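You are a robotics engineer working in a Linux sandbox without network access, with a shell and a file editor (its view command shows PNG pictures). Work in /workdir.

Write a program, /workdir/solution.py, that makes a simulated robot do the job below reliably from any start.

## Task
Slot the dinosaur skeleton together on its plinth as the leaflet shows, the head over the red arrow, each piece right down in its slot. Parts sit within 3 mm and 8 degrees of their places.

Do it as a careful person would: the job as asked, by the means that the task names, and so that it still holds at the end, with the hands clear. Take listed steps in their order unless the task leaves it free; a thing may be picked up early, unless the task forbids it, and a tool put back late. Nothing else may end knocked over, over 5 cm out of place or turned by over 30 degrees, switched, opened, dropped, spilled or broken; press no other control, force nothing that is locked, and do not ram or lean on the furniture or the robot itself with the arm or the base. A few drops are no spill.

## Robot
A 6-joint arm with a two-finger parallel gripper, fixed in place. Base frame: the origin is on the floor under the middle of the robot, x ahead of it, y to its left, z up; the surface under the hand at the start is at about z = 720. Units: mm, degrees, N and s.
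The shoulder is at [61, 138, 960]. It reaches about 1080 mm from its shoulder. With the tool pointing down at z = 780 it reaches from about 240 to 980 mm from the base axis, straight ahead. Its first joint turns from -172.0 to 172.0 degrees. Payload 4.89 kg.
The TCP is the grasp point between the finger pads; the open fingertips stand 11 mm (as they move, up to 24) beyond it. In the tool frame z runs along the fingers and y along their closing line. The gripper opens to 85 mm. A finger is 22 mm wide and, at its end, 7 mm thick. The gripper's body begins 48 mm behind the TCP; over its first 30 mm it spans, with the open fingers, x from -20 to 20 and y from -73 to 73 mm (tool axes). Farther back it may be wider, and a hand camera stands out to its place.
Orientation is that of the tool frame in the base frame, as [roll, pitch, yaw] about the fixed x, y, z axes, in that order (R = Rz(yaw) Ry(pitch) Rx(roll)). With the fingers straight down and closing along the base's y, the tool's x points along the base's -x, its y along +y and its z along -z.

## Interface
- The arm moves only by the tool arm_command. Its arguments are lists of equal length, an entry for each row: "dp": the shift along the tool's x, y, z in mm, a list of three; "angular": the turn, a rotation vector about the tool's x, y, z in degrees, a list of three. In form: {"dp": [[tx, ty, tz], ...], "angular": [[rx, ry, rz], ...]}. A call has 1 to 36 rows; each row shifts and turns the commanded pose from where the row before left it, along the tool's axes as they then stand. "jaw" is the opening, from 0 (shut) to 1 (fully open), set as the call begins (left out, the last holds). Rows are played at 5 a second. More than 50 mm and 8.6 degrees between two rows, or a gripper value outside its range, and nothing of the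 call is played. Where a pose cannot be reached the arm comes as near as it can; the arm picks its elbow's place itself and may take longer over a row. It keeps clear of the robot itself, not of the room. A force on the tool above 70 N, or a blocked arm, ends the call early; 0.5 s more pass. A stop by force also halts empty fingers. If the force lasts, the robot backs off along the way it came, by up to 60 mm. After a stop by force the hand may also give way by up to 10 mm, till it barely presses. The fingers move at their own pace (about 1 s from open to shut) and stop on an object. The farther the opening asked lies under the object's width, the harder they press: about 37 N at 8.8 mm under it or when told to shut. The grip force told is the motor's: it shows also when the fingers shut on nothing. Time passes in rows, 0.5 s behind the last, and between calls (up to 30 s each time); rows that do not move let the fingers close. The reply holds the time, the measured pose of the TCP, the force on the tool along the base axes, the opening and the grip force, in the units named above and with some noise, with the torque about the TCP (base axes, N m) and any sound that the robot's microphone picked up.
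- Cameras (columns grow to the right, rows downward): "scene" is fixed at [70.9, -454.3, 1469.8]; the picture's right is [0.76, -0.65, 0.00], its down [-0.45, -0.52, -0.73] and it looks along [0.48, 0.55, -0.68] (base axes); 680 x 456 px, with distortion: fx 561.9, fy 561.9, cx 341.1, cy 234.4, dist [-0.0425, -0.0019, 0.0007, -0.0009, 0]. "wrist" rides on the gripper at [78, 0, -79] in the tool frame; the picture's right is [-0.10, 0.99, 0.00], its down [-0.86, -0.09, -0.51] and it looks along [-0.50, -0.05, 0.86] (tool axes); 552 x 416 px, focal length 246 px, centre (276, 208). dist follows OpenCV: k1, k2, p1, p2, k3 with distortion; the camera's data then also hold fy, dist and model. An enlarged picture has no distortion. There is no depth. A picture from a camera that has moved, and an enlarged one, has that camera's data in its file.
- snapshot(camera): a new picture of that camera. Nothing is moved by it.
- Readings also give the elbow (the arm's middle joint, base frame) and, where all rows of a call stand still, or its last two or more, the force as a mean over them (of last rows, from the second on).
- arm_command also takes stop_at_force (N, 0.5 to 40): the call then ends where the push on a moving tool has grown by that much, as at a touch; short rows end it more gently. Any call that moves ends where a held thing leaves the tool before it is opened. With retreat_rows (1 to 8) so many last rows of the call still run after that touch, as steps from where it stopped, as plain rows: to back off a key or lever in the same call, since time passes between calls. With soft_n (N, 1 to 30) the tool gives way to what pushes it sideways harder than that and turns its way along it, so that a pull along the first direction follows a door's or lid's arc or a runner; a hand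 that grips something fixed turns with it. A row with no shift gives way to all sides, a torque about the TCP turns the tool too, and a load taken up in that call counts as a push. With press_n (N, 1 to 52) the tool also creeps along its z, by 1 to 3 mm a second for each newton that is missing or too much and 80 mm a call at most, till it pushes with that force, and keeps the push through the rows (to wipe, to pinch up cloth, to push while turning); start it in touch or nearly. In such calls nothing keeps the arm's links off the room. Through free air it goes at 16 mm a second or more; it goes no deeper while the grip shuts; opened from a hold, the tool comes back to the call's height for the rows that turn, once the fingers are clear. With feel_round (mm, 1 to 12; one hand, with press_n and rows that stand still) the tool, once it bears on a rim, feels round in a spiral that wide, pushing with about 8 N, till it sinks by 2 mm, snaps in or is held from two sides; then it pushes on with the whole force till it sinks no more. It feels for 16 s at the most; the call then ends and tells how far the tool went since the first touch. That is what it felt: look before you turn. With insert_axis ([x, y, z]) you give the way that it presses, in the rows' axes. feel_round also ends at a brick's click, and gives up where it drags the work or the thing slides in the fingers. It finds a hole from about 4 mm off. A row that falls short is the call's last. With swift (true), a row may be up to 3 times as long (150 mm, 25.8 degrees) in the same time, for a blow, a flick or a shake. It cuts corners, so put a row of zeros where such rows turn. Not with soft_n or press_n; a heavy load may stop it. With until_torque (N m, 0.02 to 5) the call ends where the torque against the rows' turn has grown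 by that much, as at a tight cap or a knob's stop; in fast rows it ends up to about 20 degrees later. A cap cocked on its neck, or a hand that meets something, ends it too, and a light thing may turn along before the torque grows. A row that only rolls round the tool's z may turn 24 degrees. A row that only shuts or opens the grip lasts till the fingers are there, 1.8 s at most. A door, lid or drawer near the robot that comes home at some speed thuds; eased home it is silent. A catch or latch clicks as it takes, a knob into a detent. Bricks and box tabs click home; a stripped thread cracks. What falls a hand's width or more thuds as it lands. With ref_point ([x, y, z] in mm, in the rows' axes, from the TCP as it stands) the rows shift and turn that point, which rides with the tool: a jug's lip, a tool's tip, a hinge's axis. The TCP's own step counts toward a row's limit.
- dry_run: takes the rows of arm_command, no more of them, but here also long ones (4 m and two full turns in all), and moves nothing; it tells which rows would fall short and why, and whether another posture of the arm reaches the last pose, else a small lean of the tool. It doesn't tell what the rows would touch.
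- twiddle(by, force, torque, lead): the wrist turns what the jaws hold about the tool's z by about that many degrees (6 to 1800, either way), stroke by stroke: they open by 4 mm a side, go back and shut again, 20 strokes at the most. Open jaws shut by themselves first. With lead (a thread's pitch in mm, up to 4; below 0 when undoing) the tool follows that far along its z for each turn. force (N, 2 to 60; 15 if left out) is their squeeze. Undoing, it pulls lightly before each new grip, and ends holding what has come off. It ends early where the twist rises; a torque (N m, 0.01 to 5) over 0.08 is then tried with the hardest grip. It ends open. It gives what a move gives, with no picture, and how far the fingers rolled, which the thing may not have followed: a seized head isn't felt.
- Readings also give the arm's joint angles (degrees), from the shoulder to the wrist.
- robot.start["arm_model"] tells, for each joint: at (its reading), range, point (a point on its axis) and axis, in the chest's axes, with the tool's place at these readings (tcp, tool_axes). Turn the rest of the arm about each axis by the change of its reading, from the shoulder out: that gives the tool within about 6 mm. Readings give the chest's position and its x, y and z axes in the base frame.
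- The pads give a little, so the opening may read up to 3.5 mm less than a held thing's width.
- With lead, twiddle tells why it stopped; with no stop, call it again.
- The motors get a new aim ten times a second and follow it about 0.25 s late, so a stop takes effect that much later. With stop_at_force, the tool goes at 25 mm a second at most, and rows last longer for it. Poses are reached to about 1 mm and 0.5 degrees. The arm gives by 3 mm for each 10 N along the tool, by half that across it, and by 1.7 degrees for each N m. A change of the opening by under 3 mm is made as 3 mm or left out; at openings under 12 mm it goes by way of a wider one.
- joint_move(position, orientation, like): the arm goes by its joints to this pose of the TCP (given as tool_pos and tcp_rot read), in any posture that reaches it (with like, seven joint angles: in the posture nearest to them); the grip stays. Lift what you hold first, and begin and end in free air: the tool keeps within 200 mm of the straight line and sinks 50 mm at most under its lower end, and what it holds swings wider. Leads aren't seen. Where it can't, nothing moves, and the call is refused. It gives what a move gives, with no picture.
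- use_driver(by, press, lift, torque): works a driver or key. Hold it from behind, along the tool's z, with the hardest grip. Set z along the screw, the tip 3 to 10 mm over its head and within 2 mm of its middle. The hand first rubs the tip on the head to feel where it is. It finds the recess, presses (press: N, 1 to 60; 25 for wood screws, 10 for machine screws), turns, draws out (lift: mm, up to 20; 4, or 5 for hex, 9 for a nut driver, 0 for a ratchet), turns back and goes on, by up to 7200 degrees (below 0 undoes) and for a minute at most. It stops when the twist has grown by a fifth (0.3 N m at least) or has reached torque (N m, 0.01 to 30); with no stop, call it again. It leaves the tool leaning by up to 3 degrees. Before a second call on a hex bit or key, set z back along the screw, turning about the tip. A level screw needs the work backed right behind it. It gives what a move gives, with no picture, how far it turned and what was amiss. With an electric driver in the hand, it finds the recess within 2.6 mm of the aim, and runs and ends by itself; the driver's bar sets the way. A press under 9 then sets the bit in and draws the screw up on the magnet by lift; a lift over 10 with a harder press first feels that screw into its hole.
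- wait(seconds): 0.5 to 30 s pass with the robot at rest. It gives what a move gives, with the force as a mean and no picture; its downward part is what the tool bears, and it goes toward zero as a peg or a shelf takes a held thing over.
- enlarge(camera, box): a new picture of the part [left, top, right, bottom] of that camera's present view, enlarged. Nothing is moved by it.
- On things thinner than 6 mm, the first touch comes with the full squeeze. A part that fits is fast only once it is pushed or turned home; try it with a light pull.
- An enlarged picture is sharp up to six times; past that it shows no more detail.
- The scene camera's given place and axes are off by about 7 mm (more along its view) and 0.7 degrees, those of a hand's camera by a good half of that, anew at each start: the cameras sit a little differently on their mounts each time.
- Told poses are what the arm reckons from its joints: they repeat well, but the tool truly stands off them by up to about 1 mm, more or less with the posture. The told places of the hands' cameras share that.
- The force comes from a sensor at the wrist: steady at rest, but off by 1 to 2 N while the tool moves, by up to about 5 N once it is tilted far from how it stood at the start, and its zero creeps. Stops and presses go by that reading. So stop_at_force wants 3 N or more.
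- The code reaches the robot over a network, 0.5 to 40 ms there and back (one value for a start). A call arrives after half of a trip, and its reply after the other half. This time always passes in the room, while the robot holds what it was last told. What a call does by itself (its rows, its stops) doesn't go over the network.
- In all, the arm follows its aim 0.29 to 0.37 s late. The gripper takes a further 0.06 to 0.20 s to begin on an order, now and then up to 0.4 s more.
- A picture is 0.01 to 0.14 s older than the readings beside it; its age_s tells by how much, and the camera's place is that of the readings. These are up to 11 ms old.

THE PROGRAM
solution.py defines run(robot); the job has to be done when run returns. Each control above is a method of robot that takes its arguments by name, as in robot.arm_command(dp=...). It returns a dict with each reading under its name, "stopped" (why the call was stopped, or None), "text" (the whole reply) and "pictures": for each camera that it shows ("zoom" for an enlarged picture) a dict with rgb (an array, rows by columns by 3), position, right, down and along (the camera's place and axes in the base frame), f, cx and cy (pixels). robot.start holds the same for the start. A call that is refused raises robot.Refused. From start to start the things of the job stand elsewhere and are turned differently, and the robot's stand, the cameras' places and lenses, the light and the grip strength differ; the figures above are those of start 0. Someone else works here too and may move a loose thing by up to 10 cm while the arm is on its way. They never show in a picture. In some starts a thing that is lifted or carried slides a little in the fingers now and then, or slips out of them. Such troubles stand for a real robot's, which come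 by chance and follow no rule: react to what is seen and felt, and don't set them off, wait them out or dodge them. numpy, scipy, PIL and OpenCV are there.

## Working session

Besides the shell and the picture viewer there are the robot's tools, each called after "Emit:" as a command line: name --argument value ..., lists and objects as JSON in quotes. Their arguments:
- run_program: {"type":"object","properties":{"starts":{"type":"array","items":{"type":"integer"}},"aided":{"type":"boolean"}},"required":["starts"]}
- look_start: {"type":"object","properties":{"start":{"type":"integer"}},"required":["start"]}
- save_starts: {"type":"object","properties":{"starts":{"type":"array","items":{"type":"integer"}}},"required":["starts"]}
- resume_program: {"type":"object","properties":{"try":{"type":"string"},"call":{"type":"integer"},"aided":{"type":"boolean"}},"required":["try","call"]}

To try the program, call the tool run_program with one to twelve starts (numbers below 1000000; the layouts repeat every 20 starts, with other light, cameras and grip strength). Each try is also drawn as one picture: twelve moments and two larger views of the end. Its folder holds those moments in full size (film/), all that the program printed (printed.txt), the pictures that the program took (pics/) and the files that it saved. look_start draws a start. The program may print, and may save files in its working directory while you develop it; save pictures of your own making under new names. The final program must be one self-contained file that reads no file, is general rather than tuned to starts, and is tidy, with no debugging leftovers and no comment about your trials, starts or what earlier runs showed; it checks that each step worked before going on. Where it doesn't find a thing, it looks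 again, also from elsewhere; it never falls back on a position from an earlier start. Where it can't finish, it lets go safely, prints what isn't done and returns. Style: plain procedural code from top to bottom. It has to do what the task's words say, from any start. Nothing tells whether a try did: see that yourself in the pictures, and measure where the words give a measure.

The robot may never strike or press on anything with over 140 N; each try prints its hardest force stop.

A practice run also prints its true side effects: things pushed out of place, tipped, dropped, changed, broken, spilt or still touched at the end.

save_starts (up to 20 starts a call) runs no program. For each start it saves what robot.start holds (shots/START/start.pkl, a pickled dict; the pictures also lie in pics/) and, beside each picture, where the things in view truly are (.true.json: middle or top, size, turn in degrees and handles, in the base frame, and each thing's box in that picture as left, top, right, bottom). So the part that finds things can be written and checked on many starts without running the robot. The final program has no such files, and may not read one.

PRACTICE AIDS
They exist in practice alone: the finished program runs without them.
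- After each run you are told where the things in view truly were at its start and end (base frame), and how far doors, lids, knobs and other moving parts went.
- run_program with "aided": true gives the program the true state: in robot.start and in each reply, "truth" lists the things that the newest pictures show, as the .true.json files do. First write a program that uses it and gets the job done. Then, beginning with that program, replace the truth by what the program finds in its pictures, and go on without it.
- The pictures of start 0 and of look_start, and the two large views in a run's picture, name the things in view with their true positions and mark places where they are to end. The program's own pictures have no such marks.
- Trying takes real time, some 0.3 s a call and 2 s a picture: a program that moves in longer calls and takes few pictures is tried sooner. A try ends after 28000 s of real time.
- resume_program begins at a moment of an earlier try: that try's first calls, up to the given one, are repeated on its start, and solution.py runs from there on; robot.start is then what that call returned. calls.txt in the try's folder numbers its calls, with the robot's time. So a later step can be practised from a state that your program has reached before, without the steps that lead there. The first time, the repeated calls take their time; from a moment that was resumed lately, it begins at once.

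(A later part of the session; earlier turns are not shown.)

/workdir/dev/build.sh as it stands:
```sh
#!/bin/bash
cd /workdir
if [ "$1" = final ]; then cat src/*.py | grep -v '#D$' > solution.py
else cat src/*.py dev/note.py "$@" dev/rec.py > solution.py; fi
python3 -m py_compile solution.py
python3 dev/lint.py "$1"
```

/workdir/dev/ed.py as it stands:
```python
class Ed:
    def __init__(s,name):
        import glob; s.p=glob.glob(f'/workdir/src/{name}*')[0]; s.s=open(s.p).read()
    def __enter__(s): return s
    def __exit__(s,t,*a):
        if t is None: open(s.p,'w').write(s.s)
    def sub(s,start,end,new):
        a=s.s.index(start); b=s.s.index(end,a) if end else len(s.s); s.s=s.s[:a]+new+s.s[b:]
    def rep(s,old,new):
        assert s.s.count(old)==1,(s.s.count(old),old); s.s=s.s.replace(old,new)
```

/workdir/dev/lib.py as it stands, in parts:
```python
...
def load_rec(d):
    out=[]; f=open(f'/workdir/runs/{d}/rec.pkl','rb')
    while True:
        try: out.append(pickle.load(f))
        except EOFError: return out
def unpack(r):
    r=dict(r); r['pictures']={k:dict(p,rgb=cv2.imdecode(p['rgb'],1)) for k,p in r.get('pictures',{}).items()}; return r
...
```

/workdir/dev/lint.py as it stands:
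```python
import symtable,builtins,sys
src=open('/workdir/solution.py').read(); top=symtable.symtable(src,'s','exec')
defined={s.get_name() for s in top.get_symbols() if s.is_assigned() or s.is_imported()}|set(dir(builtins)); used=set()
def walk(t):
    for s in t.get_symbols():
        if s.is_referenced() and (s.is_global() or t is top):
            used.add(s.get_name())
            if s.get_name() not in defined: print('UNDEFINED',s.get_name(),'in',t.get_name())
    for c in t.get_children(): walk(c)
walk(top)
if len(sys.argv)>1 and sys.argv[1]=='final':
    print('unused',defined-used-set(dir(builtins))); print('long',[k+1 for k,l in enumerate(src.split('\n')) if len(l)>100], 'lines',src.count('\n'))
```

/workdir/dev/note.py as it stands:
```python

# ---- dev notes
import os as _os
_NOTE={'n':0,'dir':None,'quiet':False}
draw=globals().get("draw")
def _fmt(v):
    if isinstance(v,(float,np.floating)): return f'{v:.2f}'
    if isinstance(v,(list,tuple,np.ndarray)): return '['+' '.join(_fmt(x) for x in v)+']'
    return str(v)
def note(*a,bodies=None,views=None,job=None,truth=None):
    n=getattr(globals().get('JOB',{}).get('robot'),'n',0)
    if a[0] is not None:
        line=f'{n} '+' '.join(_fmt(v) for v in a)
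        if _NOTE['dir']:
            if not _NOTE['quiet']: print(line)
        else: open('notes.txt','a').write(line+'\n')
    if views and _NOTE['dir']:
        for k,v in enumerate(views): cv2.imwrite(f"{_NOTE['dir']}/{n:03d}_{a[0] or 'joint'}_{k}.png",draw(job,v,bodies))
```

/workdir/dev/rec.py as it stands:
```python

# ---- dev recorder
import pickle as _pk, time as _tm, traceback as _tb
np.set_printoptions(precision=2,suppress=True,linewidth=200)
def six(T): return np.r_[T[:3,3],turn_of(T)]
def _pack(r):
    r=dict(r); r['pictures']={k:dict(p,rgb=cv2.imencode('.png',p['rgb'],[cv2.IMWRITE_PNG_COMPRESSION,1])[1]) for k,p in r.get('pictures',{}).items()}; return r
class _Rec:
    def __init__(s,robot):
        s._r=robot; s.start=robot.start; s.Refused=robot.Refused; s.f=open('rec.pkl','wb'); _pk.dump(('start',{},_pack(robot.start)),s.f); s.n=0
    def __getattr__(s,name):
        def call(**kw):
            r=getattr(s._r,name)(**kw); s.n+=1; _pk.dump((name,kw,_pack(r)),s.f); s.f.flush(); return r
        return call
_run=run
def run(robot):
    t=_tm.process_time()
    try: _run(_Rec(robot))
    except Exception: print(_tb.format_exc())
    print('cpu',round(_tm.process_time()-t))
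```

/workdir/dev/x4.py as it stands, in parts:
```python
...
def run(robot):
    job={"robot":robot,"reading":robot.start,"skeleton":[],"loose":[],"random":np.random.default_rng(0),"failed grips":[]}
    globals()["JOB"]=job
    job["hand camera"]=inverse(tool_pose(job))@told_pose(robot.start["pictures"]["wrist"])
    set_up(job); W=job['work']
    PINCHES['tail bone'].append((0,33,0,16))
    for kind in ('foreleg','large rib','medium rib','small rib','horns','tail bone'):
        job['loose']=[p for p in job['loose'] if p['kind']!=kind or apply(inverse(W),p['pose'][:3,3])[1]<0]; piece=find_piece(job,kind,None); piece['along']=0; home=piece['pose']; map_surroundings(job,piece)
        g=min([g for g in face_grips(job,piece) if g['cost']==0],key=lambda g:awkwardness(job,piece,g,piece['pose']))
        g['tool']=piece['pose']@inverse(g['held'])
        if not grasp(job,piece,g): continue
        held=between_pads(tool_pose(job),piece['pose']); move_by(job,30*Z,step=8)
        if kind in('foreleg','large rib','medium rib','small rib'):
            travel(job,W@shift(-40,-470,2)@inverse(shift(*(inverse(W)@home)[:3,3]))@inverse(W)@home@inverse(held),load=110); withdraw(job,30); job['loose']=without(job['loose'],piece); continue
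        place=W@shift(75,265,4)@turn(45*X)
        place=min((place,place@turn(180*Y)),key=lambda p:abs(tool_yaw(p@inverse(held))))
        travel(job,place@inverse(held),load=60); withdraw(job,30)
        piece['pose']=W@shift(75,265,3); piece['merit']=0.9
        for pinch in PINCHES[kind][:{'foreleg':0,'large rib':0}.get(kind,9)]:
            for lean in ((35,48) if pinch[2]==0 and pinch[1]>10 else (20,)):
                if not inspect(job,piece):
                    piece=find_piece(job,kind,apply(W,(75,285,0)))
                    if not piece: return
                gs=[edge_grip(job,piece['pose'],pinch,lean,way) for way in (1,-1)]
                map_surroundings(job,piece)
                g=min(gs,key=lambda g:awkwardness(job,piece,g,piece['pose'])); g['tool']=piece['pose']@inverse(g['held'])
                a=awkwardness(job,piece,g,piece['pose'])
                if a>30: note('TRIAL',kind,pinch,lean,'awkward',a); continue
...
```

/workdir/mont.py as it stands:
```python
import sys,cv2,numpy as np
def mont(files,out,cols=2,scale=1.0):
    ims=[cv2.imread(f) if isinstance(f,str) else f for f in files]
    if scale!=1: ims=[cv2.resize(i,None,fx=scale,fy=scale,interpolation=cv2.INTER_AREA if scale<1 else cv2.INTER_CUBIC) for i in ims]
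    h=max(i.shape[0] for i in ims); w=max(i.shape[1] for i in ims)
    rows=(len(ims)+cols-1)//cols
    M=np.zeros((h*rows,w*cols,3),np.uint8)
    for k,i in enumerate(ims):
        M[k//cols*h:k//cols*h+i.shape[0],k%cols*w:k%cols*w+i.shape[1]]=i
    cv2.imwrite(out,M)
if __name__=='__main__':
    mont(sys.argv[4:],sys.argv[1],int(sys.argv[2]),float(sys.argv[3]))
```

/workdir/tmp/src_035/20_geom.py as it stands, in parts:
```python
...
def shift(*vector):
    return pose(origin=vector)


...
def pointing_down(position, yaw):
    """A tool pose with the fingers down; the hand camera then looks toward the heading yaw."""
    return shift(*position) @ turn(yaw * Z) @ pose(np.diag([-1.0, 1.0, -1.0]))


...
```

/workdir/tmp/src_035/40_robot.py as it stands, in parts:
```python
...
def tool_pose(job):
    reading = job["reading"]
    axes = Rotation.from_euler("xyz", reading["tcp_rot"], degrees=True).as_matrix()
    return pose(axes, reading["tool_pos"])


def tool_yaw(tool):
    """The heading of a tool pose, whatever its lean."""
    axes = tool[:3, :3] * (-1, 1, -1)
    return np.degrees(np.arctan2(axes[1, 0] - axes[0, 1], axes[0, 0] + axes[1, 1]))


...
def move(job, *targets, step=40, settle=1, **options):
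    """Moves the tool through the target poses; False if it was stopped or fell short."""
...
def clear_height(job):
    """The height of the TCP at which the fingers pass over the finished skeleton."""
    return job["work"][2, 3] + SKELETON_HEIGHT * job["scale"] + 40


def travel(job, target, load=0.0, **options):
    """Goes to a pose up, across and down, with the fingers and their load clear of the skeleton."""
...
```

Emit:
run_program --starts '[3,18]' --aided true

```text
start 3: the program ran to its end; ended at 566 s after 285 calls; force stops 0; side effects: none; picture: runs/035_start3/film.png
truly, at the start (base frame, mm): hind leg piece middle [614.0, 68.0, 772.0], turned -92.0 degrees; foreleg piece middle [597.0, -314.0, 772.0], turned 88.0 degrees; backbone middle [765.0, -73.0, 752.0], turned 88.0 degrees; small rib middle [618.0, 162.0, 753.0], turned -93.0 degrees; medium rib middle [594.0, -377.0, 759.0], turned 88.0 degrees; large rib middle [617.0, 131.0, 764.0], turned -92.0 degrees; large rib middle [592.0, -440.0, 764.0], turned 88.0 degrees; medium rib middle [621.0, 225.0, 759.0], turned 88.0 degrees; small rib middle [599.0, -283.0, 753.0], turned 88.0 degrees; tail bone middle [615.0, 99.0, 740.0], turned 88.0 degrees; tail bone middle [619.0, 194.0, 740.0], turned 88.0 degrees; tail bone middle [593.0, -408.0, 740.0], turned 89.0 degrees; neck frill middle [723.0, -390.0, 754.0], turned 88.0 degrees; horn piece middle [595.0, -346.0, 747.0], turned -93.0 degrees
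truly, at the end (base frame, mm): hind leg piece middle [614.0, 68.0, 772.0], turned -92.0 degrees; foreleg piece middle [588.0, -634.0, 713.0], turned 86.0 degrees; backbone middle [765.0, -73.0, 752.0], turned 87.0 degrees; small rib middle [618.0, 162.0, 753.0], turned -93.0 degrees; medium rib middle [591.0, -543.0, 713.0], turned -92.0 degrees; large rib middle [617.0, 131.0, 764.0], turned -92.0 degrees; large rib middle [584.0, -699.0, 713.0], turned -94.0 degrees; medium rib middle [621.0, 225.0, 759.0], turned 88.0 degrees; small rib middle [600.0, -479.0, 722.0], turned 93.0 degrees; tail bone middle [615.0, 99.0, 740.0], turned 88.0 degrees; tail bone middle [619.0, 194.0, 740.0], turned 88.0 degrees; tail bone middle [741.0, 162.0, 721.0], turned -19.0 degrees; neck frill middle [723.0, -390.0, 754.0], turned 88.0 degrees; horn piece middle [786.0, 149.0, 721.0], turned -177.0 degrees; orange t-shirt middle [854.0, -710.0, 721.0], its own corners (two of the hem, then the upper outer ends) [[877.0, -821.0, 723.0], [802.0, -817.0, 718.0], [787.0, -737.0, 719.0], [916.0, -742.0, 721.0]], the middle of its top edge [854.0, -822.0, 719.0], 28% lying open
cpu 79

start 18: the program ran to its end; ended at 575 s after 282 calls; force stops 0; side effects: none; picture: runs/035_start18/film.png
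truly, at the start (base frame, mm): hind leg piece middle [541.0, 187.0, 780.0], turned 96.0 degrees; foreleg piece middle [591.0, -267.0, 780.0], turned 96.0 degrees; backbone middle [723.0, 4.0, 760.0], turned 96.0 degrees; small rib middle [537.0, 219.0, 761.0], turned 96.0 degrees; medium rib middle [598.0, -331.0, 767.0], turned 96.0 degrees; large rib middle [548.0, 123.0, 772.0], turned 96.0 degrees; large rib middle [608.0, -413.0, 769.0], turned -83.0 degrees; medium rib middle [531.0, 303.0, 764.0], turned 94.0 degrees; small rib middle [588.0, -235.0, 761.0], turned 96.0 degrees; tail bone middle [545.0, 155.0, 748.0], turned 96.0 degrees; tail bone middle [534.0, 251.0, 748.0], turned 96.0 degrees; tail bone middle [602.0, -363.0, 748.0], turned 96.0 degrees; neck frill middle [731.0, -324.0, 762.0], turned 96.0 degrees; horn piece middle [593.0, -299.0, 754.0], turned 96.0 degrees; dinosaur plinth middle [615.0, -51.0, 735.0], turned -84.0 degrees; black work board middle [610.0, -51.0, 729.0], turned -84.0 degrees
truly, at the end (base frame, mm): hind leg piece middle [541.0, 187.0, 780.0], turned 96.0 degrees; foreleg piece middle [634.0, -586.0, 720.0], turned 102.0 degrees; backbone middle [723.0, 4.0, 760.0], turned 96.0 degrees; small rib middle [537.0, 219.0, 761.0], turned 96.0 degrees; medium rib middle [621.0, -563.0, 725.0], turned 101.0 degrees; large rib middle [548.0, 123.0, 772.0], turned 96.0 degrees; large rib middle [641.0, -652.0, 720.0], turned 96.0 degrees; medium rib middle [531.0, 303.0, 764.0], turned 94.0 degrees; small rib middle [631.0, -553.0, 731.0], turned -72.0 degrees; tail bone middle [545.0, 155.0, 748.0], turned 96.0 degrees; tail bone middle [630.0, -516.0, 725.0], turned -77.0 degrees; neck frill middle [731.0, -324.0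, 762.0], turned 96.0 degrees; horn piece middle [625.0, -547.0, 735.0], turned -71.0 degrees; orange t-shirt middle [907.0, -613.0, 728.0], its own corners (two of the hem, then the upper outer ends) [[946.0, -719.0, 730.0], [871.0, -726.0, 724.0], [844.0, -650.0, 726.0], [973.0, -635.0, 728.0]], the middle of its top edge [924.0, -723.0, 726.0], 28% lying open
cpu 79
```

```bash
cd /workdir && grep -h "TRIAL\|inspect horns\|inspect tail" runs/035*/notes.txt | cut -c1-130
```

```text
92 inspect horns 0.79 0.90 [-48.82 -244.49 2.43 -1.33 -126.57 -126.91]
106 inspect horns 0.90 0.76 [71.58 263.87 4.19 -0.48 -1.87 15.73]
114 TRIAL horns [0 52 0 51] 35 FAIL
120 inspect horns 0.90 0.77 [85.68 263.59 1.72 -1.30 -0.90 3.96]
128 TRIAL horns [0 52 0 51] 48 FAIL
134 inspect horns 0.90 0.72 [96.22 261.78 2.08 0.73 -0.99 -9.71]
144 TRIAL horns [0 8 0 29] 20 w 28.51 [30.10 30.10 30.10] [1 0 1 1 2 0]
153 inspect horns 0.90 0.77 [96.99 262.25 3.48 -1.17 -1.92 -10.26]
161 TRIAL horns [19.50 38 -12 9] 20 FAIL
167 inspect horns 0.90 0.78 [94.10 263.92 2.24 0.01 -1.84 -15.34]
173 TRIAL horns away True 50.40
181 inspect tail bone 0.83 0.94 [-46.17 -309.13 2.76 89.91 0.00 0.31]
195 inspect tail bone 0.90 0.96 [77.87 266.64 2.49 0.64 -0.63 -0.79]
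203 TRIAL tail bone [0 20.50 0 39] 35 FAIL
209 inspect tail bone 0.90 0.94 [78.76 261.16 2.76 0.51 -0.68 0.49]
217 TRIAL tail bone [0 20.50 0 39] 48 FAIL
223 inspect tail bone 0.90 0.92 [79.99 252.22 2.74 0.19 -0.76 0.77]
233 TRIAL tail bone [0 20 90 40] 20 w 39.32 [38.90 38.90 38.90] [0 0 0 0 0 0]
242 inspect tail bone 0.90 0.93 [79.72 252.58 2.23 0.29 -0.48 0.08]
250 TRIAL tail bone [0 33 0 16] 35 FAIL
256 inspect tail bone 0.90 0.97 [81.86 248.79 2.31 0.32 -0.92 1.11]
264 TRIAL tail bone [0 33 0 16] 48 w 15.73 [14.00 0.00 0.00] [0 0 0 0 0 0]
273 inspect tail bone 0.90 0.84 [84.48 241.56 2.76 0.04 -0.94 1.47]
279 TRIAL tail bone away True 37.60
92 inspect horns 0.78 0.95 [-46.28 -238.28 1.42 90.37 -0.31 -0.04]
106 inspect horns 0.90 0.86 [76.52 263.72 1.12 0.14 -3.04 -13.93]
114 TRIAL horns [0 52 0 51] 35 FAIL
120 inspect horns 0.90 0.85 [88.26 257.17 0.80 0.16 -3.01 -25.98]
128 TRIAL horns [0 52 0 51] 48 FAIL
134 inspect horns 0.90 0.89 [95.99 250.01 7.08 -7.85 -11.51 -39.06]
139 TRIAL horns [0 8 0 29] 20 FAIL
145 inspect horns 0.90 0.76 [96.21 249.47 4.02 2.42 -17.39 -39.34]
153 TRIAL horns [19.50 38 -12 9] 20 FAIL
159 inspect horns 0.90 0.76 [96.40 249.52 3.67 2.66 -18.01 -39.32]
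167 TRIAL horns away False 60.10
174 inspect tail bone 0.85 0.94 [-45.22 -301.50 2.17 89.88 1.14 0.81]
188 inspect tail bone 0.90 0.89 [77.10 268.02 2.29 0.34 -0.74 -0.15]
198 TRIAL tail bone [0 20.50 0 39] 35 w 37.33 [36.90 36.90 36.90] [0 0 1 0 1 0]
207 inspect tail bone 0.90 0.85 [76.92 268.30 2.35 0.28 -1.03 0.15]
215 TRIAL tail bone [0 20.50 0 39] 48 FAIL
221 inspect tail bone 0.90 0.89 [76.58 259.73 2.52 0.22 -0.63 0.97]
231 TRIAL tail bone [0 20 90 40] 20 w 38.29 [37.50 37.50 37.50] [1 0 0 0 0 0]
240 inspect tail bone 0.90 0.88 [76.21 260.36 2.09 0.00 -0.90 0.03]
248 TRIAL tail bone [0 33 0 16] 35 w 15.32 [12.70 0.00 0.00] [0 0 0 0 0 0]
257 inspect tail bone 0.90 0.92 [78.45 256.63 1.72 0.32 -1.26 1.47]
267 TRIAL tail bone [0 33 0 16] 48 w 15.32 [13.90 13.60 13.60] [0 1 0 0 0 0]
276 inspect tail bone 0.90 0.90 [77.91 255.83 1.93 0.25 -0.92 1.55]
282 TRIAL tail bone away False 48.70
```

```bash
cd /workdir && for s in 18 3; do sed -n '/inspect horns 0.90/,$p' runs/035_start$s/notes.txt | grep -v "inspect\|seen" | cut -c1-120 | head -28; done
```

```text
110   touch True [-0.49 0.27 2.05 0.07 0.00 0.11] [0.40 0.80 2.70]
112 grip 5.20 16.70 [0.10 0.90 2.80] [-0.36 -0.71 -3.14 0.02 0.01 0.03]
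114 TRIAL horns [0 52 0 51] 35 FAIL
124   touch True [0.46 0.27 0.71 -0.02 -0.02 0.09] [-0.30 0.60 3.90]
126 grip 5.20 29.90 [-1.50 2.20 6.00] [0.75 0.35 -3.86 0.18 -0.02 0.09]
128 TRIAL horns [0 52 0 51] 48 FAIL
138   touch True [-0.14 -0.46 1.11 -0.15 0.31 -0.07] [-0.50 0.90 1.40]
140 grip 30.10 32.60 [-0.80 1.00 1.30] [-0.57 -0.22 -1.27 0.38 0.22 0.12]
144 TRIAL horns [0 8 0 29] 20 w 28.51 [30.10 30.10 30.10] [1 0 1 1 2 0]
157   touch True [0.22 0.18 1.35 -0.47 -0.33 0.11] [-0.70 1.40 1.90]
159 grip 0.00 22.90 [-2.60 2.40 9.30] [0.67 -0.16 -3.27 -0.37 -0.43 0.12]
161 TRIAL horns [19.50 38 -12 9] 20 FAIL
171   touch True [-0.24 0.06 2.15 0.19 0.07 0.23] [0.40 0.70 0.50]
173 grip 50.40 32.30 [-0.20 0.30 -0.40] [-0.31 0.26 -1.26 -0.11 0.07 0.23]
173 TRIAL horns away True 50.40
184   touch False [0.25 0.03 0.85 0.00 0.20 -0.03] [-0.50 0.00 -0.40]
185 grip 5.60 30.80 [-0.80 0.20 -0.30] [0.25 0.03 0.85 -0.00 0.20 0.07]
199   touch True [0.25 -0.57 2.24 0.34 -0.34 0.29] [-0.50 1.10 2.40]
201 grip 0.00 23.30 [-4.20 2.70 11.10] [1.23 0.39 -5.95 0.24 -0.44 0.29]
203 TRIAL tail bone [0 20.50 0 39] 35 FAIL
213   touch True [-0.49 -0.18 2.52 0.25 -0.01 0.21] [-0.40 1.50 3.40]
215 grip 16.00 32.40 [-0.40 2.00 5.40] [-0.88 0.23 -1.05 0.12 -0.01 0.28]
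217 TRIAL tail bone [0 20.50 0 39] 48 FAIL
227   touch True [-0.08 0.11 2.11 0.15 0.06 -0.12] [0.30 0.00 -0.20]
229 grip 38.90 33.00 [0.60 -0.10 -0.30] [0.27 0.25 -0.05 0.05 0.06 -0.12]
233 TRIAL tail bone [0 20 90 40] 20 w 39.32 [38.90 38.90 38.90] [0 0 0 0 0 0]
246   touch True [0.58 -0.47 1.02 -0.16 -0.10 0.26] [-0.40 1.10 2.60]
248 grip 0.00 23.10 [-1.70 4.50 11.60] [0.49 -0.15 -4.39 0.04 -0.10 0.26]
110   touch True [0.48 -0.87 0.79 -0.06 0.26 0.03] [-2.00 0.90 -1.40]
112 grip 5.60 33.00 [-2.10 1.20 -1.50] [0.60 -1.15 -3.12 0.04 0.26 0.03]
114 TRIAL horns [0 52 0 51] 35 FAIL
124   touch True [0.46 -0.72 0.53 -0.06 -0.08 0.32] [-3.50 1.80 -1.70]
126 grip 5.30 31.90 [-3.70 1.20 -1.60] [-0.03 -0.68 -3.40 0.11 0.02 0.25]
128 TRIAL horns [0 52 0 51] 48 FAIL
129 SHORT [out of reach, approached as far as the arm can: row 4 (row 4: joint 3 at its end (1 is at the shoulder); shor
131 SHORT [out of reach, approached as far as the arm can: row 2 (row 2: joint 3 at its end (1 is at the shoulder); shor
133 SHORT [out of reach, approached as far as the arm can: row 3 (row 3: joint 3 at its end (1 is at the shoulder); shor
137   touch True [-0.22 0.44 -7.14 0.13 -0.05 0.05] [-1.60 1.80 -1.00]
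139 TRIAL horns [0 8 0 29] 20 FAIL
149   touch False [-0.17 -0.07 2.64 0.03 0.09 -0.22] [-0.50 0.70 -1.20]
151 grip 0.00 28.60 [-0.30 0.60 -1.40] [-0.15 -0.10 2.54 0.03 0.09 -0.22]
153 TRIAL horns [19.50 38 -12 9] 20 FAIL
163   touch True [0.55 -0.97 -0.16 -0.17 -0.03 -0.22] [0.50 0.50 0.30]
165 grip 0.00 27.50 [0.60 0.40 -1.30] [0.16 -0.41 -3.41 -0.17 -0.03 -0.22]
167 TRIAL horns away False 60.10
177   touch False [-0.45 -0.02 -0.22 -0.10 0.10 -0.10] [0.30 1.10 0.10]
178 grip 5.60 33.00 [0.10 1.30 0.20] [-0.45 -0.02 -0.22 -0.10 0.10 -0.10]
192   touch True [-0.33 0.24 1.86 0.14 0.24 0.08] [-2.50 0.70 -1.30]
194 grip 36.90 34.60 [-1.60 1.30 -2.10] [-0.13 0.57 -0.68 0.14 0.24 0.08]
198 TRIAL tail bone [0 20.50 0 39] 35 w 37.33 [36.90 36.90 36.90] [0 0 1 0 1 0]
211   touch True [-0.19 -0.09 1.79 -0.21 0.39 -0.02] [-2.00 0.70 -2.80]
213 grip 15.50 35.20 [-2.30 1.90 -1.20] [0.09 0.87 -1.65 -0.19 0.39 0.04]
215 TRIAL tail bone [0 20.50 0 39] 48 FAIL
225   touch True [-0.24 -0.29 2.02 0.08 0.03 0.14] [1.10 0.50 -0.20]
227 grip 37.50 35.20 [1.60 1.20 -1.10] [-0.10 -0.11 -0.17 -0.06 0.03 -0.23]
231 TRIAL tail bone [0 20 90 40] 20 w 38.29 [37.50 37.50 37.50] [1 0 0 0 0 0]
```

```bash
cd /workdir && cat > tmp/q.py <<'EOF'
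exec(open('/workdir/dev/lib.py').read())
ims=[]
for d,ns in (('035_start18',(108,197,211)),('035_start3',(122,136,145))):
  rec=load_rec(d)
  for n in ns:
    name,kw,r=rec[n]; r=unpack(r); ims.append(list(r['pictures'].values())[0]['rgb'])
cv2.imwrite('tmp/m.png',np.vstack([np.hstack(ims[:3]),np.hstack(ims[3:])])[:,:,::-1])
EOF
python3 tmp/q.py
```

```text
(no output)
```

View /workdir/tmp/m.png

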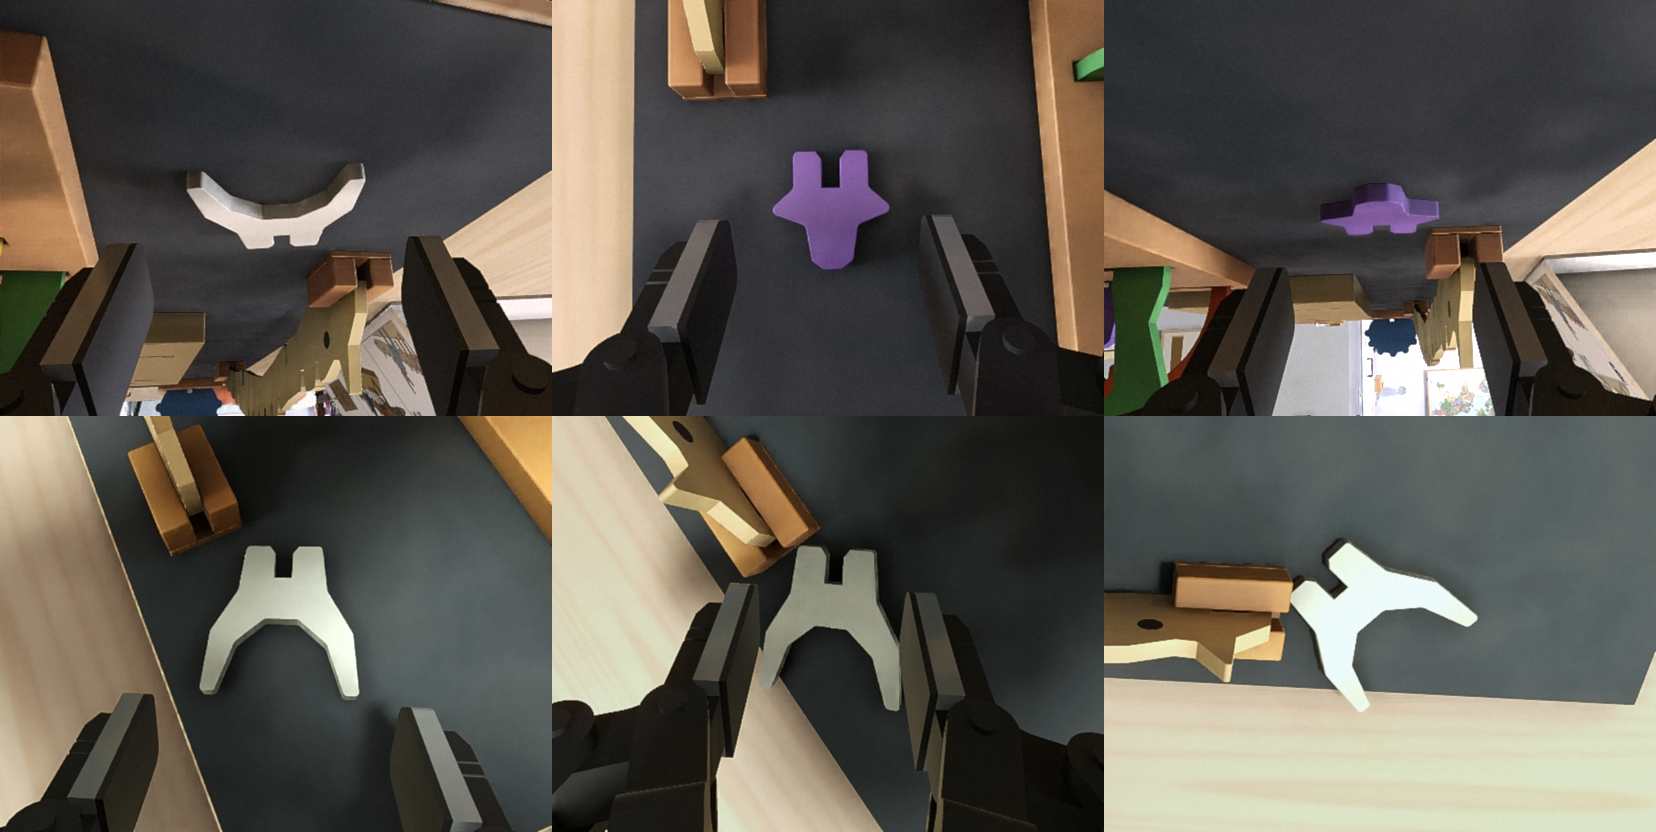

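```bash
cd /workdir && cat > tmp/q.py <<'EOF'
exec(open('/workdir/dev/lib.py').read())
rec=load_rec('035_start3')
print([j['range'] for j in rec[0][2]['arm_model']['joints']] if 'joints' in rec[0][2]['arm_model'] else rec[0][2]['arm_model'])
for n in range(112,140):
    name,kw,r=rec[n]
    if name=='arm_command': print(n,r['tool_pos'],r['tcp_rot'],[l for l in r['text'].split('\n') if 'joint angles' in l or 'out of reach' in l])
EOF
python3 tmp/q.py | cut -c1-420
```

```text
{'at': [24.87, 7.45, 0.0, 104.82, 112.26, 89.93, 24.84], 'range': [[-170.0, 170.0], [-95.0, 112.0], [0.0, 0.0], [2.0, 164.0], [-66.0, 273.0], [-170.0, 170.0], [-175.0, 175.0]], 'point': [[60.0, 0.0, 0.0], [2.0, 125.2, 0.0], [2.0, 125.2, 0.0], [107.1, 29.5, 421.4], [436.2, 182.1, 272.8], [382.8, 297.3, 272.8], [473.4, 339.5, 172.8]], 'axis': [[0.0, 0.0, 1.0], [-0.4206, 0.9073, 0.0], [0.0, 0.0, 0.0], [-0.4206, 0.9073, 
112 [755.8, 203.5, 745.2] [-176.3, -34.7, -108.6] ['joint angles: [15.4, 58.4, 0.0, 63.8, 104.3, 120.5, -52.2]']
113 [755.3, 203.9, 744.9] [-176.1, -34.7, -108.7] ['joint angles: [15.5, 58.3, 0.0, 64.0, 104.5, 120.5, -52.1]']
114 [760.6, 228.5, 781.9] [-176.1, -34.7, -108.7] ['joint angles: [17.1, 57.6, 0.0, 59.0, 97.9, 120.0, -50.4]']
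115 [721.1, 260.5, 912.2] [179.9, -0.1, 177.7] ['joint angles: [10.6, 34.2, 0.0, 79.4, 113.5, 89.9, 12.9]']
117 [777.4, 173.2, 911.8] [179.9, -0.1, 177.7] ['joint angles: [3.1, 37.8, 0.0, 73.4, 111.1, 89.9, 5.4]']
119 [713.6, 91.8, 912.7] [179.9, -0.1, 177.2] ['joint angles: [-3.8, 27.9, 0.0, 89.6, 117.3, 89.9, -1.0]']
121 [788.3, 215.1, 761.5] [-175.4, -47.0, -122.1] ['joint angles: [16.3, 76.3, 0.0, 24.9, 65.4, 123.0, -32.7]']
123 [779.6, 195.4, 741.8] [-176.1, -47.1, -121.0] ['joint angles: [15.2, 73.2, 0.0, 34.5, 72.4, 123.7, -34.5]']
124 [778.7, 194.2, 741.2] [-175.5, -47.0, -122.1] ['joint angles: [15.1, 73.1, 0.0, 34.8, 72.6, 123.6, -33.8]']
125 [780.2, 196.8, 743.1] [-175.4, -47.1, -122.1] ['joint angles: [15.3, 73.4, 0.0, 33.8, 71.8, 123.6, -33.7]']
126 [780.1, 197.1, 743.5] [-175.4, -47.1, -122.0] ['joint angles: [15.3, 73.4, 0.0, 33.8, 71.8, 123.6, -33.6]']
127 [780.3, 197.0, 742.8] [-175.4, -47.1, -122.1] ['joint angles: [15.3, 73.4, 0.0, 33.8, 71.8, 123.6, -33.6]']
128 [794.2, 226.8, 773.6] [-175.4, -47.0, -122.1] ['joint angles: [16.9, 79.7, 0.0, 16.0, 59.5, 122.6, -32.1]']
129 [793.5, 226.3, 868.3] [-175.3, -46.8, -122.0] ['joint angles: [16.9, 80.0, 0.0, 1.5, 45.6, 122.7, -32.3]', 'out of reach, approached as far as the arm can: row 4 (row 4: joint 3 at its end (1 is at the shoulder); short by 23.0 mm and 0.0 degrees)']
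131 [791.6, 225.5, 887.5] [-175.1, -46.7, -122.0] ['joint angles: [16.9, 78.8, 0.0, 1.1, 44.3, 122.8, -32.5]', 'out of reach, approached as far as the arm can: row 2 (row 2: joint 3 at its end (1 is at the shoulder); short by 12.0 mm and 0.0 degrees)']
133 [789.2, 224.2, 908.2] [-174.9, -46.5, -121.9] ['joint angles: [16.9, 77.3, 0.0, 1.1, 43.2, 122.9, -32.7]', 'out of reach, approached as far as the arm can: row 3 (row 3: joint 3 at its end (1 is at the shoulder); short by 5.0 mm and 0.0 degrees)']
135 [766.9, 161.5, 775.3] [-165.6, -22.8, -137.1] ['joint angles: [10.1, 52.5, 0.0, 69.4, 110.5, 114.3, -33.2]']
137 [764.0, 151.3, 753.5] [-165.5, -22.8, -137.1] ['joint angles: [9.5, 53.5, 0.0, 71.2, 113.6, 114.5, -33.9]']
138 [764.1, 151.2, 753.6] [-165.6, -22.8, -137.1] ['joint angles: [9.4, 53.5, 0.0, 71.2, 113.6, 114.4, -34.0]']
139 [769.2, 171.2, 793.8] [-165.6, -22.8, -137.1] ['joint angles: [10.8, 51.8, 0.0, 67.5, 107.6, 114.2, -32.5]']
```

```bash
cd /workdir && cat > tmp/e.py <<'EOF'
import sys; sys.path.insert(0,'/workdir/dev')
from ed import Ed
with Ed('40') as e:
    e.sub('def travel(','def set_jaws','''def travel(job, target, load=0.0, **options):
    """Goes to a pose up, across and down, with the fingers and their load clear of the skeleton.

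    Where the arm does not reach so high with the tool leaning, the tool is righted on the way.
    """
    height = clear_height(job) + load
    if np.linalg.norm((target - tool_pose(job))[:2, 3]) < 3:
        return move(job, target, **options)
    for righted in (False, True):
        corners = [shift(0, 0, height - end[2, 3]) @ end for end in (tool_pose(job), target)
                   if end[2, 3] < height - 1]
        if righted:
            corners = [pointing_down(corner[:3, 3], tool_yaw(corner)) for corner in corners]
        arrived = move(job, *corners, target, **options)
        if arrived or job["reading"]["stopped"]:
            break
    return arrived


''')
with Ed('20') as e:
    e.rep('[(0, 20.5, 0, 39), (0, 20, 90, 40)]','[(0, 19, 0, 39), (0, 20, 90, 40)]')
    e.rep('[(0, 52, 0, 51), (0, 8, 0, 29), (19.5, 38, -12, 9)]','[(0, 44, 0, 50), (0, 8, 0, 29), (19.3, 35, -12, 9)]')
with Ed('70') as e:
    e.rep('''        if touched or swing:
            move(job, tool_pose(job) @ shift(0, 0, -swing - touched))''','''        if touched or swing:
            move(job, tool_pose(job) @ shift(0, 0, -(swing or 1)))''')
with Ed('90') as e:
    e.rep('for _ in range(12):','for _ in range(20):')
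EOF
python3 tmp/e.py && sed -i "s/    PINCHES\['tail bone'\].append((0,33,0,16))//; s/((35,48) if pinch/((35,48,35,48) if pinch/; s/shift(75,265,/shift(60,290,/g" dev/x4.py && dev/build.sh dev/x4.py && cp -r src tmp/src_036
```

```text
(no output)
```

Emit:
run_program --starts '[3,18]'

```text
start 3: the program ran to its end; ended at 663 s after 333 calls; force stops 1, the hardest at 70 N; side effects: none; picture: runs/036_start3/film.png
truly, at the start (base frame, mm): hind leg piece middle [614.0, 68.0, 772.0], turned -92.0 degrees; foreleg piece middle [597.0, -314.0, 772.0], turned 88.0 degrees; backbone middle [765.0, -73.0, 752.0], turned 88.0 degrees; small rib middle [618.0, 162.0, 753.0], turned -93.0 degrees; medium rib middle [594.0, -377.0, 759.0], turned 88.0 degrees; large rib middle [617.0, 131.0, 764.0], turned -92.0 degrees; large rib middle [592.0, -440.0, 764.0], turned 88.0 degrees; medium rib middle [621.0, 225.0, 759.0], turned 88.0 degrees; small rib middle [599.0, -283.0, 753.0], turned 88.0 degrees; tail bone middle [615.0, 99.0, 740.0], turned 88.0 degrees; tail bone middle [619.0, 194.0, 740.0], turned 88.0 degrees; tail bone middle [593.0, -408.0, 740.0], turned 89.0 degrees; neck frill middle [723.0, -390.0, 754.0], turned 88.0 degrees; horn piece middle [595.0, -346.0, 747.0], turned -93.0 degrees
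truly, at the end (base frame, mm): hind leg piece middle [614.0, 68.0, 772.0], turned -92.0 degrees; foreleg piece middle [595.0, -522.0, 722.0], turned 88.0 degrees; backbone middle [765.0, -73.0, 752.0], turned 88.0 degrees; small rib middle [618.0, 162.0, 753.0], turned -93.0 degrees; medium rib middle [587.0, -539.0, 724.0], turned 86.0 degrees; large rib middle [617.0, 131.0, 764.0], turned -92.0 degrees; large rib middle [597.0, -458.0, 732.0], turned 88.0 degrees; medium rib middle [621.0, 225.0, 759.0], turned 88.0 degrees; small rib middle [604.0, -489.0, 752.0], turned -127.0 degrees; tail bone middle [615.0, 99.0, 740.0], turned 88.0 degrees; tail bone middle [619.0, 194.0, 740.0], turned 88.0 degrees; tail bone middle [593.0, -577.0, 718.0], turned 1.0 degrees; neck frill middle [723.0, -390.0, 754.0], turned 88.0 degrees; horn piece middle [581.0, -599.0, 715.0], turned -36.0 degrees; orange t-shirt middle [854.0, -710.0, 721.0], its own corners (two of the hem, then the upper outer ends) [[877.0, -821.0, 723.0], [802.0, -817.0, 718.0], [787.0, -737.0, 719.0], [916.0, -742.0, 721.0]], the middle of its top edge [854.0, -822.0, 719.0], 28% lying open
cpu 93

start 18: the program ran to its end; ended at 691 s after 346 calls; force stops 0; side effects: none; picture: runs/036_start18/film.png
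truly, at the start (base frame, mm): hind leg piece middle [541.0, 187.0, 780.0], turned 96.0 degrees; foreleg piece middle [591.0, -267.0, 780.0], turned 96.0 degrees; backbone middle [723.0, 4.0, 760.0], turned 96.0 degrees; small rib middle [537.0, 219.0, 761.0], turned 96.0 degrees; medium rib middle [598.0, -331.0, 767.0], turned 96.0 degrees; large rib middle [548.0, 123.0, 772.0], turned 96.0 degrees; large rib middle [608.0, -413.0, 769.0], turned -83.0 degrees; medium rib middle [531.0, 303.0, 764.0], turned 94.0 degrees; small rib middle [588.0, -235.0, 761.0], turned 96.0 degrees; tail bone middle [545.0, 155.0, 748.0], turned 96.0 degrees; tail bone middle [534.0, 251.0, 748.0], turned 96.0 degrees; tail bone middle [602.0, -363.0, 748.0], turned 96.0 degrees; neck frill middle [731.0, -324.0, 762.0], turned 96.0 degrees; horn piece middle [593.0, -299.0, 754.0], turned 96.0 degrees; dinosaur plinth middle [615.0, -51.0, 735.0], turned -84.0 degrees; black work board middle [610.0, -51.0, 729.0], turned -84.0 degrees
truly, at the end (base frame, mm): hind leg piece middle [541.0, 187.0, 780.0], turned 96.0 degrees; foreleg piece middle [630.0, -579.0, 720.0], turned 81.0 degrees; backbone middle [723.0, 4.0, 760.0], turned 96.0 degrees; small rib middle [537.0, 219.0, 761.0], turned 96.0 degrees; medium rib middle [627.0, -501.0, 726.0], turned -89.0 degrees; large rib middle [548.0, 123.0, 772.0], turned 96.0 degrees; large rib middle [622.0, -472.0, 724.0], turned -86.0 degrees; medium rib middle [530.0, 303.0, 764.0], turned 94.0 degrees; small rib middle [626.0, -496.0, 733.0], turned 91.0 degrees; tail bone middle [545.0, 155.0, 748.0], turned 96.0 degrees; tail bone middle [626.0, -523.0, 729.0], turned 101.0 degrees; neck frill middle [731.0, -324.0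, 762.0], turned 96.0 degrees; horn piece middle [637.0, -555.0, 724.0], turned 0.0 degrees; orange t-shirt middle [907.0, -613.0, 728.0], its own corners (two of the hem, then the upper outer ends) [[946.0, -719.0, 730.0], [871.0, -726.0, 724.0], [844.0, -650.0, 726.0], [973.0, -635.0, 728.0]], the middle of its top edge [924.0, -723.0, 726.0], 28% lying open
cpu 165
```

```bash
cd /workdir && grep -h "TRIAL" runs/036*/notes.txt | cut -c1-130
```

```text
116 TRIAL horns [0 44 0 50] 35 w 49.11 [49.70 49.70 49.70] [2 0 -1 1 1 0]
130 TRIAL horns [0 44 0 50] 48 FAIL
146 TRIAL horns [0 44 0 50] 35 w 49.11 [49.70 49.70 49.70] [1 0 0 1 1 0]
157 TRIAL horns [0 44 0 50] 48 FAIL
202 TRIAL horns [0 8 0 29] 20 FAIL
208 TRIAL horns [19.30 35 -12 9] 20 awkward 37.22
220 TRIAL horns away True 50.40
251 TRIAL tail bone [0 19 0 39] 35 w 38.31 [37.60 37.60 37.60] [0 0 1 -1 1 0]
270 TRIAL tail bone [0 19 0 39] 48 w 38.31 [37.60 37.60 37.60] [3 0 1 0 1 0]
289 TRIAL tail bone [0 19 0 39] 35 w 38.31 [37.60 37.60 37.60] [0 0 1 -1 1 -1]
308 TRIAL tail bone [0 19 0 39] 48 w 38.31 [37.60 37.60 37.60] [1 0 0 0 -1 0]
327 TRIAL tail bone [0 20 90 40] 20 w 39.29 [38.90 38.90 38.90] [1 1 0 0 0 0]
342 TRIAL tail bone away True 37.60
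116 TRIAL horns [0 44 0 50] 35 w 47.87 [48.40 48.40 48.40] [1 0 1 1 2 0]
135 TRIAL horns [0 44 0 50] 48 w 47.87 [48.70 48.70 48.70] [1 0 0 1 3 0]
150 TRIAL horns [0 44 0 50] 35 FAIL
162 TRIAL horns [0 44 0 50] 48 FAIL
178 TRIAL horns [0 8 0 29] 20 w 27.77 [29.40 29.40 29.40] [0 -1 1 1 3 0]
195 TRIAL horns [19.30 35 -12 9] 20 FAIL
207 TRIAL horns away True 49.30
239 TRIAL tail bone [0 19 0 39] 35 w 37.34 [36.90 36.90 36.90] [0 0 1 0 1 0]
258 TRIAL tail bone [0 19 0 39] 48 w 37.34 [36.90 36.90 36.90] [0 0 1 0 1 0]
277 TRIAL tail bone [0 19 0 39] 35 w 37.34 [36.90 36.90 36.90] [1 0 1 0 1 0]
296 TRIAL tail bone [0 19 0 39] 48 w 37.34 [36.90 36.90 36.90] [0 0 1 0 1 0]
315 TRIAL tail bone [0 20 90 40] 20 w 38.30 [37.50 37.50 37.50] [0 1 0 0 0 -1]
330 TRIAL tail bone away True 36.90
```

```bash
cd /workdir && for s in 18 3; do sed -n '/inspect horns 0.90/,/horns away/p' runs/036_start$s/notes.txt | cut -c1-120 | grep -v "plinth\|stock"; done; cat > tmp/q.py <<'EOF'
exec(open('/workdir/dev/lib.py').read())
rec=load_rec('036_start3')
for n,(name,kw,r) in enumerate(rec):
    if r.get('stopped') and 'stop_at_force' not in (kw or {}): print(n,r['tool_pos'],r['tcp_rot'],r['force'],r['stopped'],{k:v for k,v in kw.items() if k not in('dp','angular')})
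EOF
python3 tmp/q.py | cut -c1-420
```

```text
106 inspect horns 0.90 0.74 [58.45 287.00 3.70 -0.87 -1.94 16.47]
108 seen 0.96 2.44
110   touch True [-0.50 0.48 1.90 -0.19 0.02 -0.15] [0.10 0.80 2.40]
112 grip 49.70 32.20 [0.30 1.10 1.80] [-0.58 0.50 -0.64 -0.01 0.01 0.10]
116 TRIAL horns [0 44 0 50] 35 w 49.11 [49.70 49.70 49.70] [2 0 -1 1 1 0]
125 inspect horns 0.90 0.79 [59.03 287.27 3.33 -0.64 -1.54 15.83]
127 seen 0.93 2.90
128   touch True [0.90 0.09 -23.63 -0.30 -0.33 -0.23] [0.30 1.20 3.70]
130 TRIAL horns [0 44 0 50] 48 FAIL
136 inspect horns 0.90 0.74 [58.69 287.44 3.29 -0.97 -1.78 15.71]
138 seen 0.96 2.27
140   touch True [-0.32 0.44 2.09 0.41 -0.02 0.14] [0.00 1.20 2.50]
142 grip 49.70 32.40 [0.20 0.60 1.70] [-0.44 -0.02 -0.44 -0.01 -0.23 0.37]
146 TRIAL horns [0 44 0 50] 35 w 49.11 [49.70 49.70 49.70] [1 0 0 1 1 0]
155 inspect horns 0.90 0.85 [59.03 287.58 3.79 -0.64 -1.53 15.19]
157 seen 0.10 0.66
157 TRIAL horns [0 44 0 50] 48 FAIL
163 inspect horns 0.90 0.33 [68.62 263.08 7.56 -1.95 18.42 17.47]
194 inspect horns 0.85 0.87 [67.95 228.34 3.06 -25.04 176.54 -1.82]
196 seen 0.96 2.61
198   touch True [-0.40 -0.01 -0.94 -0.05 -0.01 0.10] [-0.90 0.60 1.10]
200 grip 0.00 26.70 [-0.20 0.30 1.90] [-1.21 -0.18 -4.17 -0.05 -0.01 0.10]
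202 TRIAL horns [0 8 0 29] 20 FAIL
208 inspect horns 0.85 0.84 [76.42 232.30 3.72 -32.06 175.50 -1.05]
208 TRIAL horns [19.30 35 -12 9] 20 awkward 37.22
214 inspect horns 0.85 0.78 [76.09 232.20 3.92 -31.51 175.54 -1.04]
216 seen 0.97 2.23
218   touch True [-0.13 0.36 2.39 -0.09 0.35 0.08] [-0.50 0.00 0.40]
220 grip 50.40 32.40 [-0.40 0.10 -0.30] [0.05 0.42 -0.11 -0.09 0.35 0.08]
220 TRIAL horns away True 50.40
106 inspect horns 0.90 0.84 [56.84 288.20 1.45 -0.07 -2.39 -15.33]
108 seen 0.95 3.58
110   touch True [-0.23 -0.19 0.64 0.06 -0.11 0.08] [-2.10 0.90 -0.80]
112 grip 48.40 34.00 [-2.30 1.20 -2.30] [-0.02 -0.29 -1.89 -0.04 0.29 0.06]
116 TRIAL horns [0 44 0 50] 35 w 47.87 [48.40 48.40 48.40] [1 0 1 1 2 0]
125 inspect horns 0.90 0.85 [57.88 288.06 1.43 0.95 -2.25 -15.05]
127 seen 0.96 2.93
129   touch True [0.61 0.29 2.21 0.06 0.36 -0.32] [-4.10 0.60 -1.10]
131 grip 48.70 34.00 [-3.10 1.00 -3.00] [0.16 -0.48 -0.13 0.08 -0.14 -0.22]
135 TRIAL horns [0 44 0 50] 48 w 47.87 [48.70 48.70 48.70] [1 0 0 1 3 0]
144 inspect horns 0.90 0.75 [58.42 288.23 2.00 -4.25 -1.60 -15.99]
146 seen 0.88 3.27
148   touch True [0.13 0.15 -1.23 -0.33 0.04 -0.32] [-2.80 1.10 -2.00]
150 TRIAL horns [0 44 0 50] 35 FAIL
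156 inspect horns 0.90 0.82 [58.34 288.42 1.62 -2.15 -2.97 -15.70]
158 seen 0.95 4.32
160   touch True [0.96 0.56 -0.92 -0.23 0.05 -0.38] [-2.30 1.70 -2.00]
162 TRIAL horns [0 44 0 50] 48 FAIL
168 inspect horns 0.90 0.82 [58.65 288.86 1.27 -0.51 -3.01 -15.30]
170 seen 0.75 1.77
172   touch True [0.14 0.38 -0.44 0.04 -0.18 -0.23] [-0.90 1.00 -0.50]
174 grip 29.40 34.20 [-1.20 1.50 -1.00] [-0.40 0.12 -1.90 0.04 -0.18 -0.23]
178 TRIAL horns [0 8 0 29] 20 w 27.77 [29.40 29.40 29.40] [0 -1 1 1 3 0]
187 inspect horns 0.90 0.81 [57.92 287.36 1.86 -2.55 -2.23 -15.56]
189 seen 0.97 5.25
191   touch True [0.01 -0.06 -0.17 -0.16 -0.11 -0.02] [-1.20 1.20 -0.70]
193 grip 0.00 25.50 [-3.80 4.90 8.00] [0.28 0.52 -4.62 0.14 -0.11 -0.02]
195 TRIAL horns [19.30 35 -12 9] 20 FAIL
201 inspect horns 0.90 0.81 [58.54 286.38 1.71 -1.38 -2.58 -14.95]
203 seen 0.91 4.11
205   touch True [-0.08 0.13 -0.06 -0.03 -0.12 0.09] [0.00 1.40 0.20]
207 grip 49.30 34.60 [0.10 0.80 -0.60] [0.14 -0.01 -1.86 -0.02 -0.15 -0.50]
207 TRIAL horns away True 49.30
62 [593.5, -578.6, 865.5] [-179.5, 0.5, 177.6] [-1.0, 1.2, 3.4] stopped in row 21: the force on the tool passed its limit at 70 N (the readings are from after the stop); the commanded pose is now the measured one {}
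```

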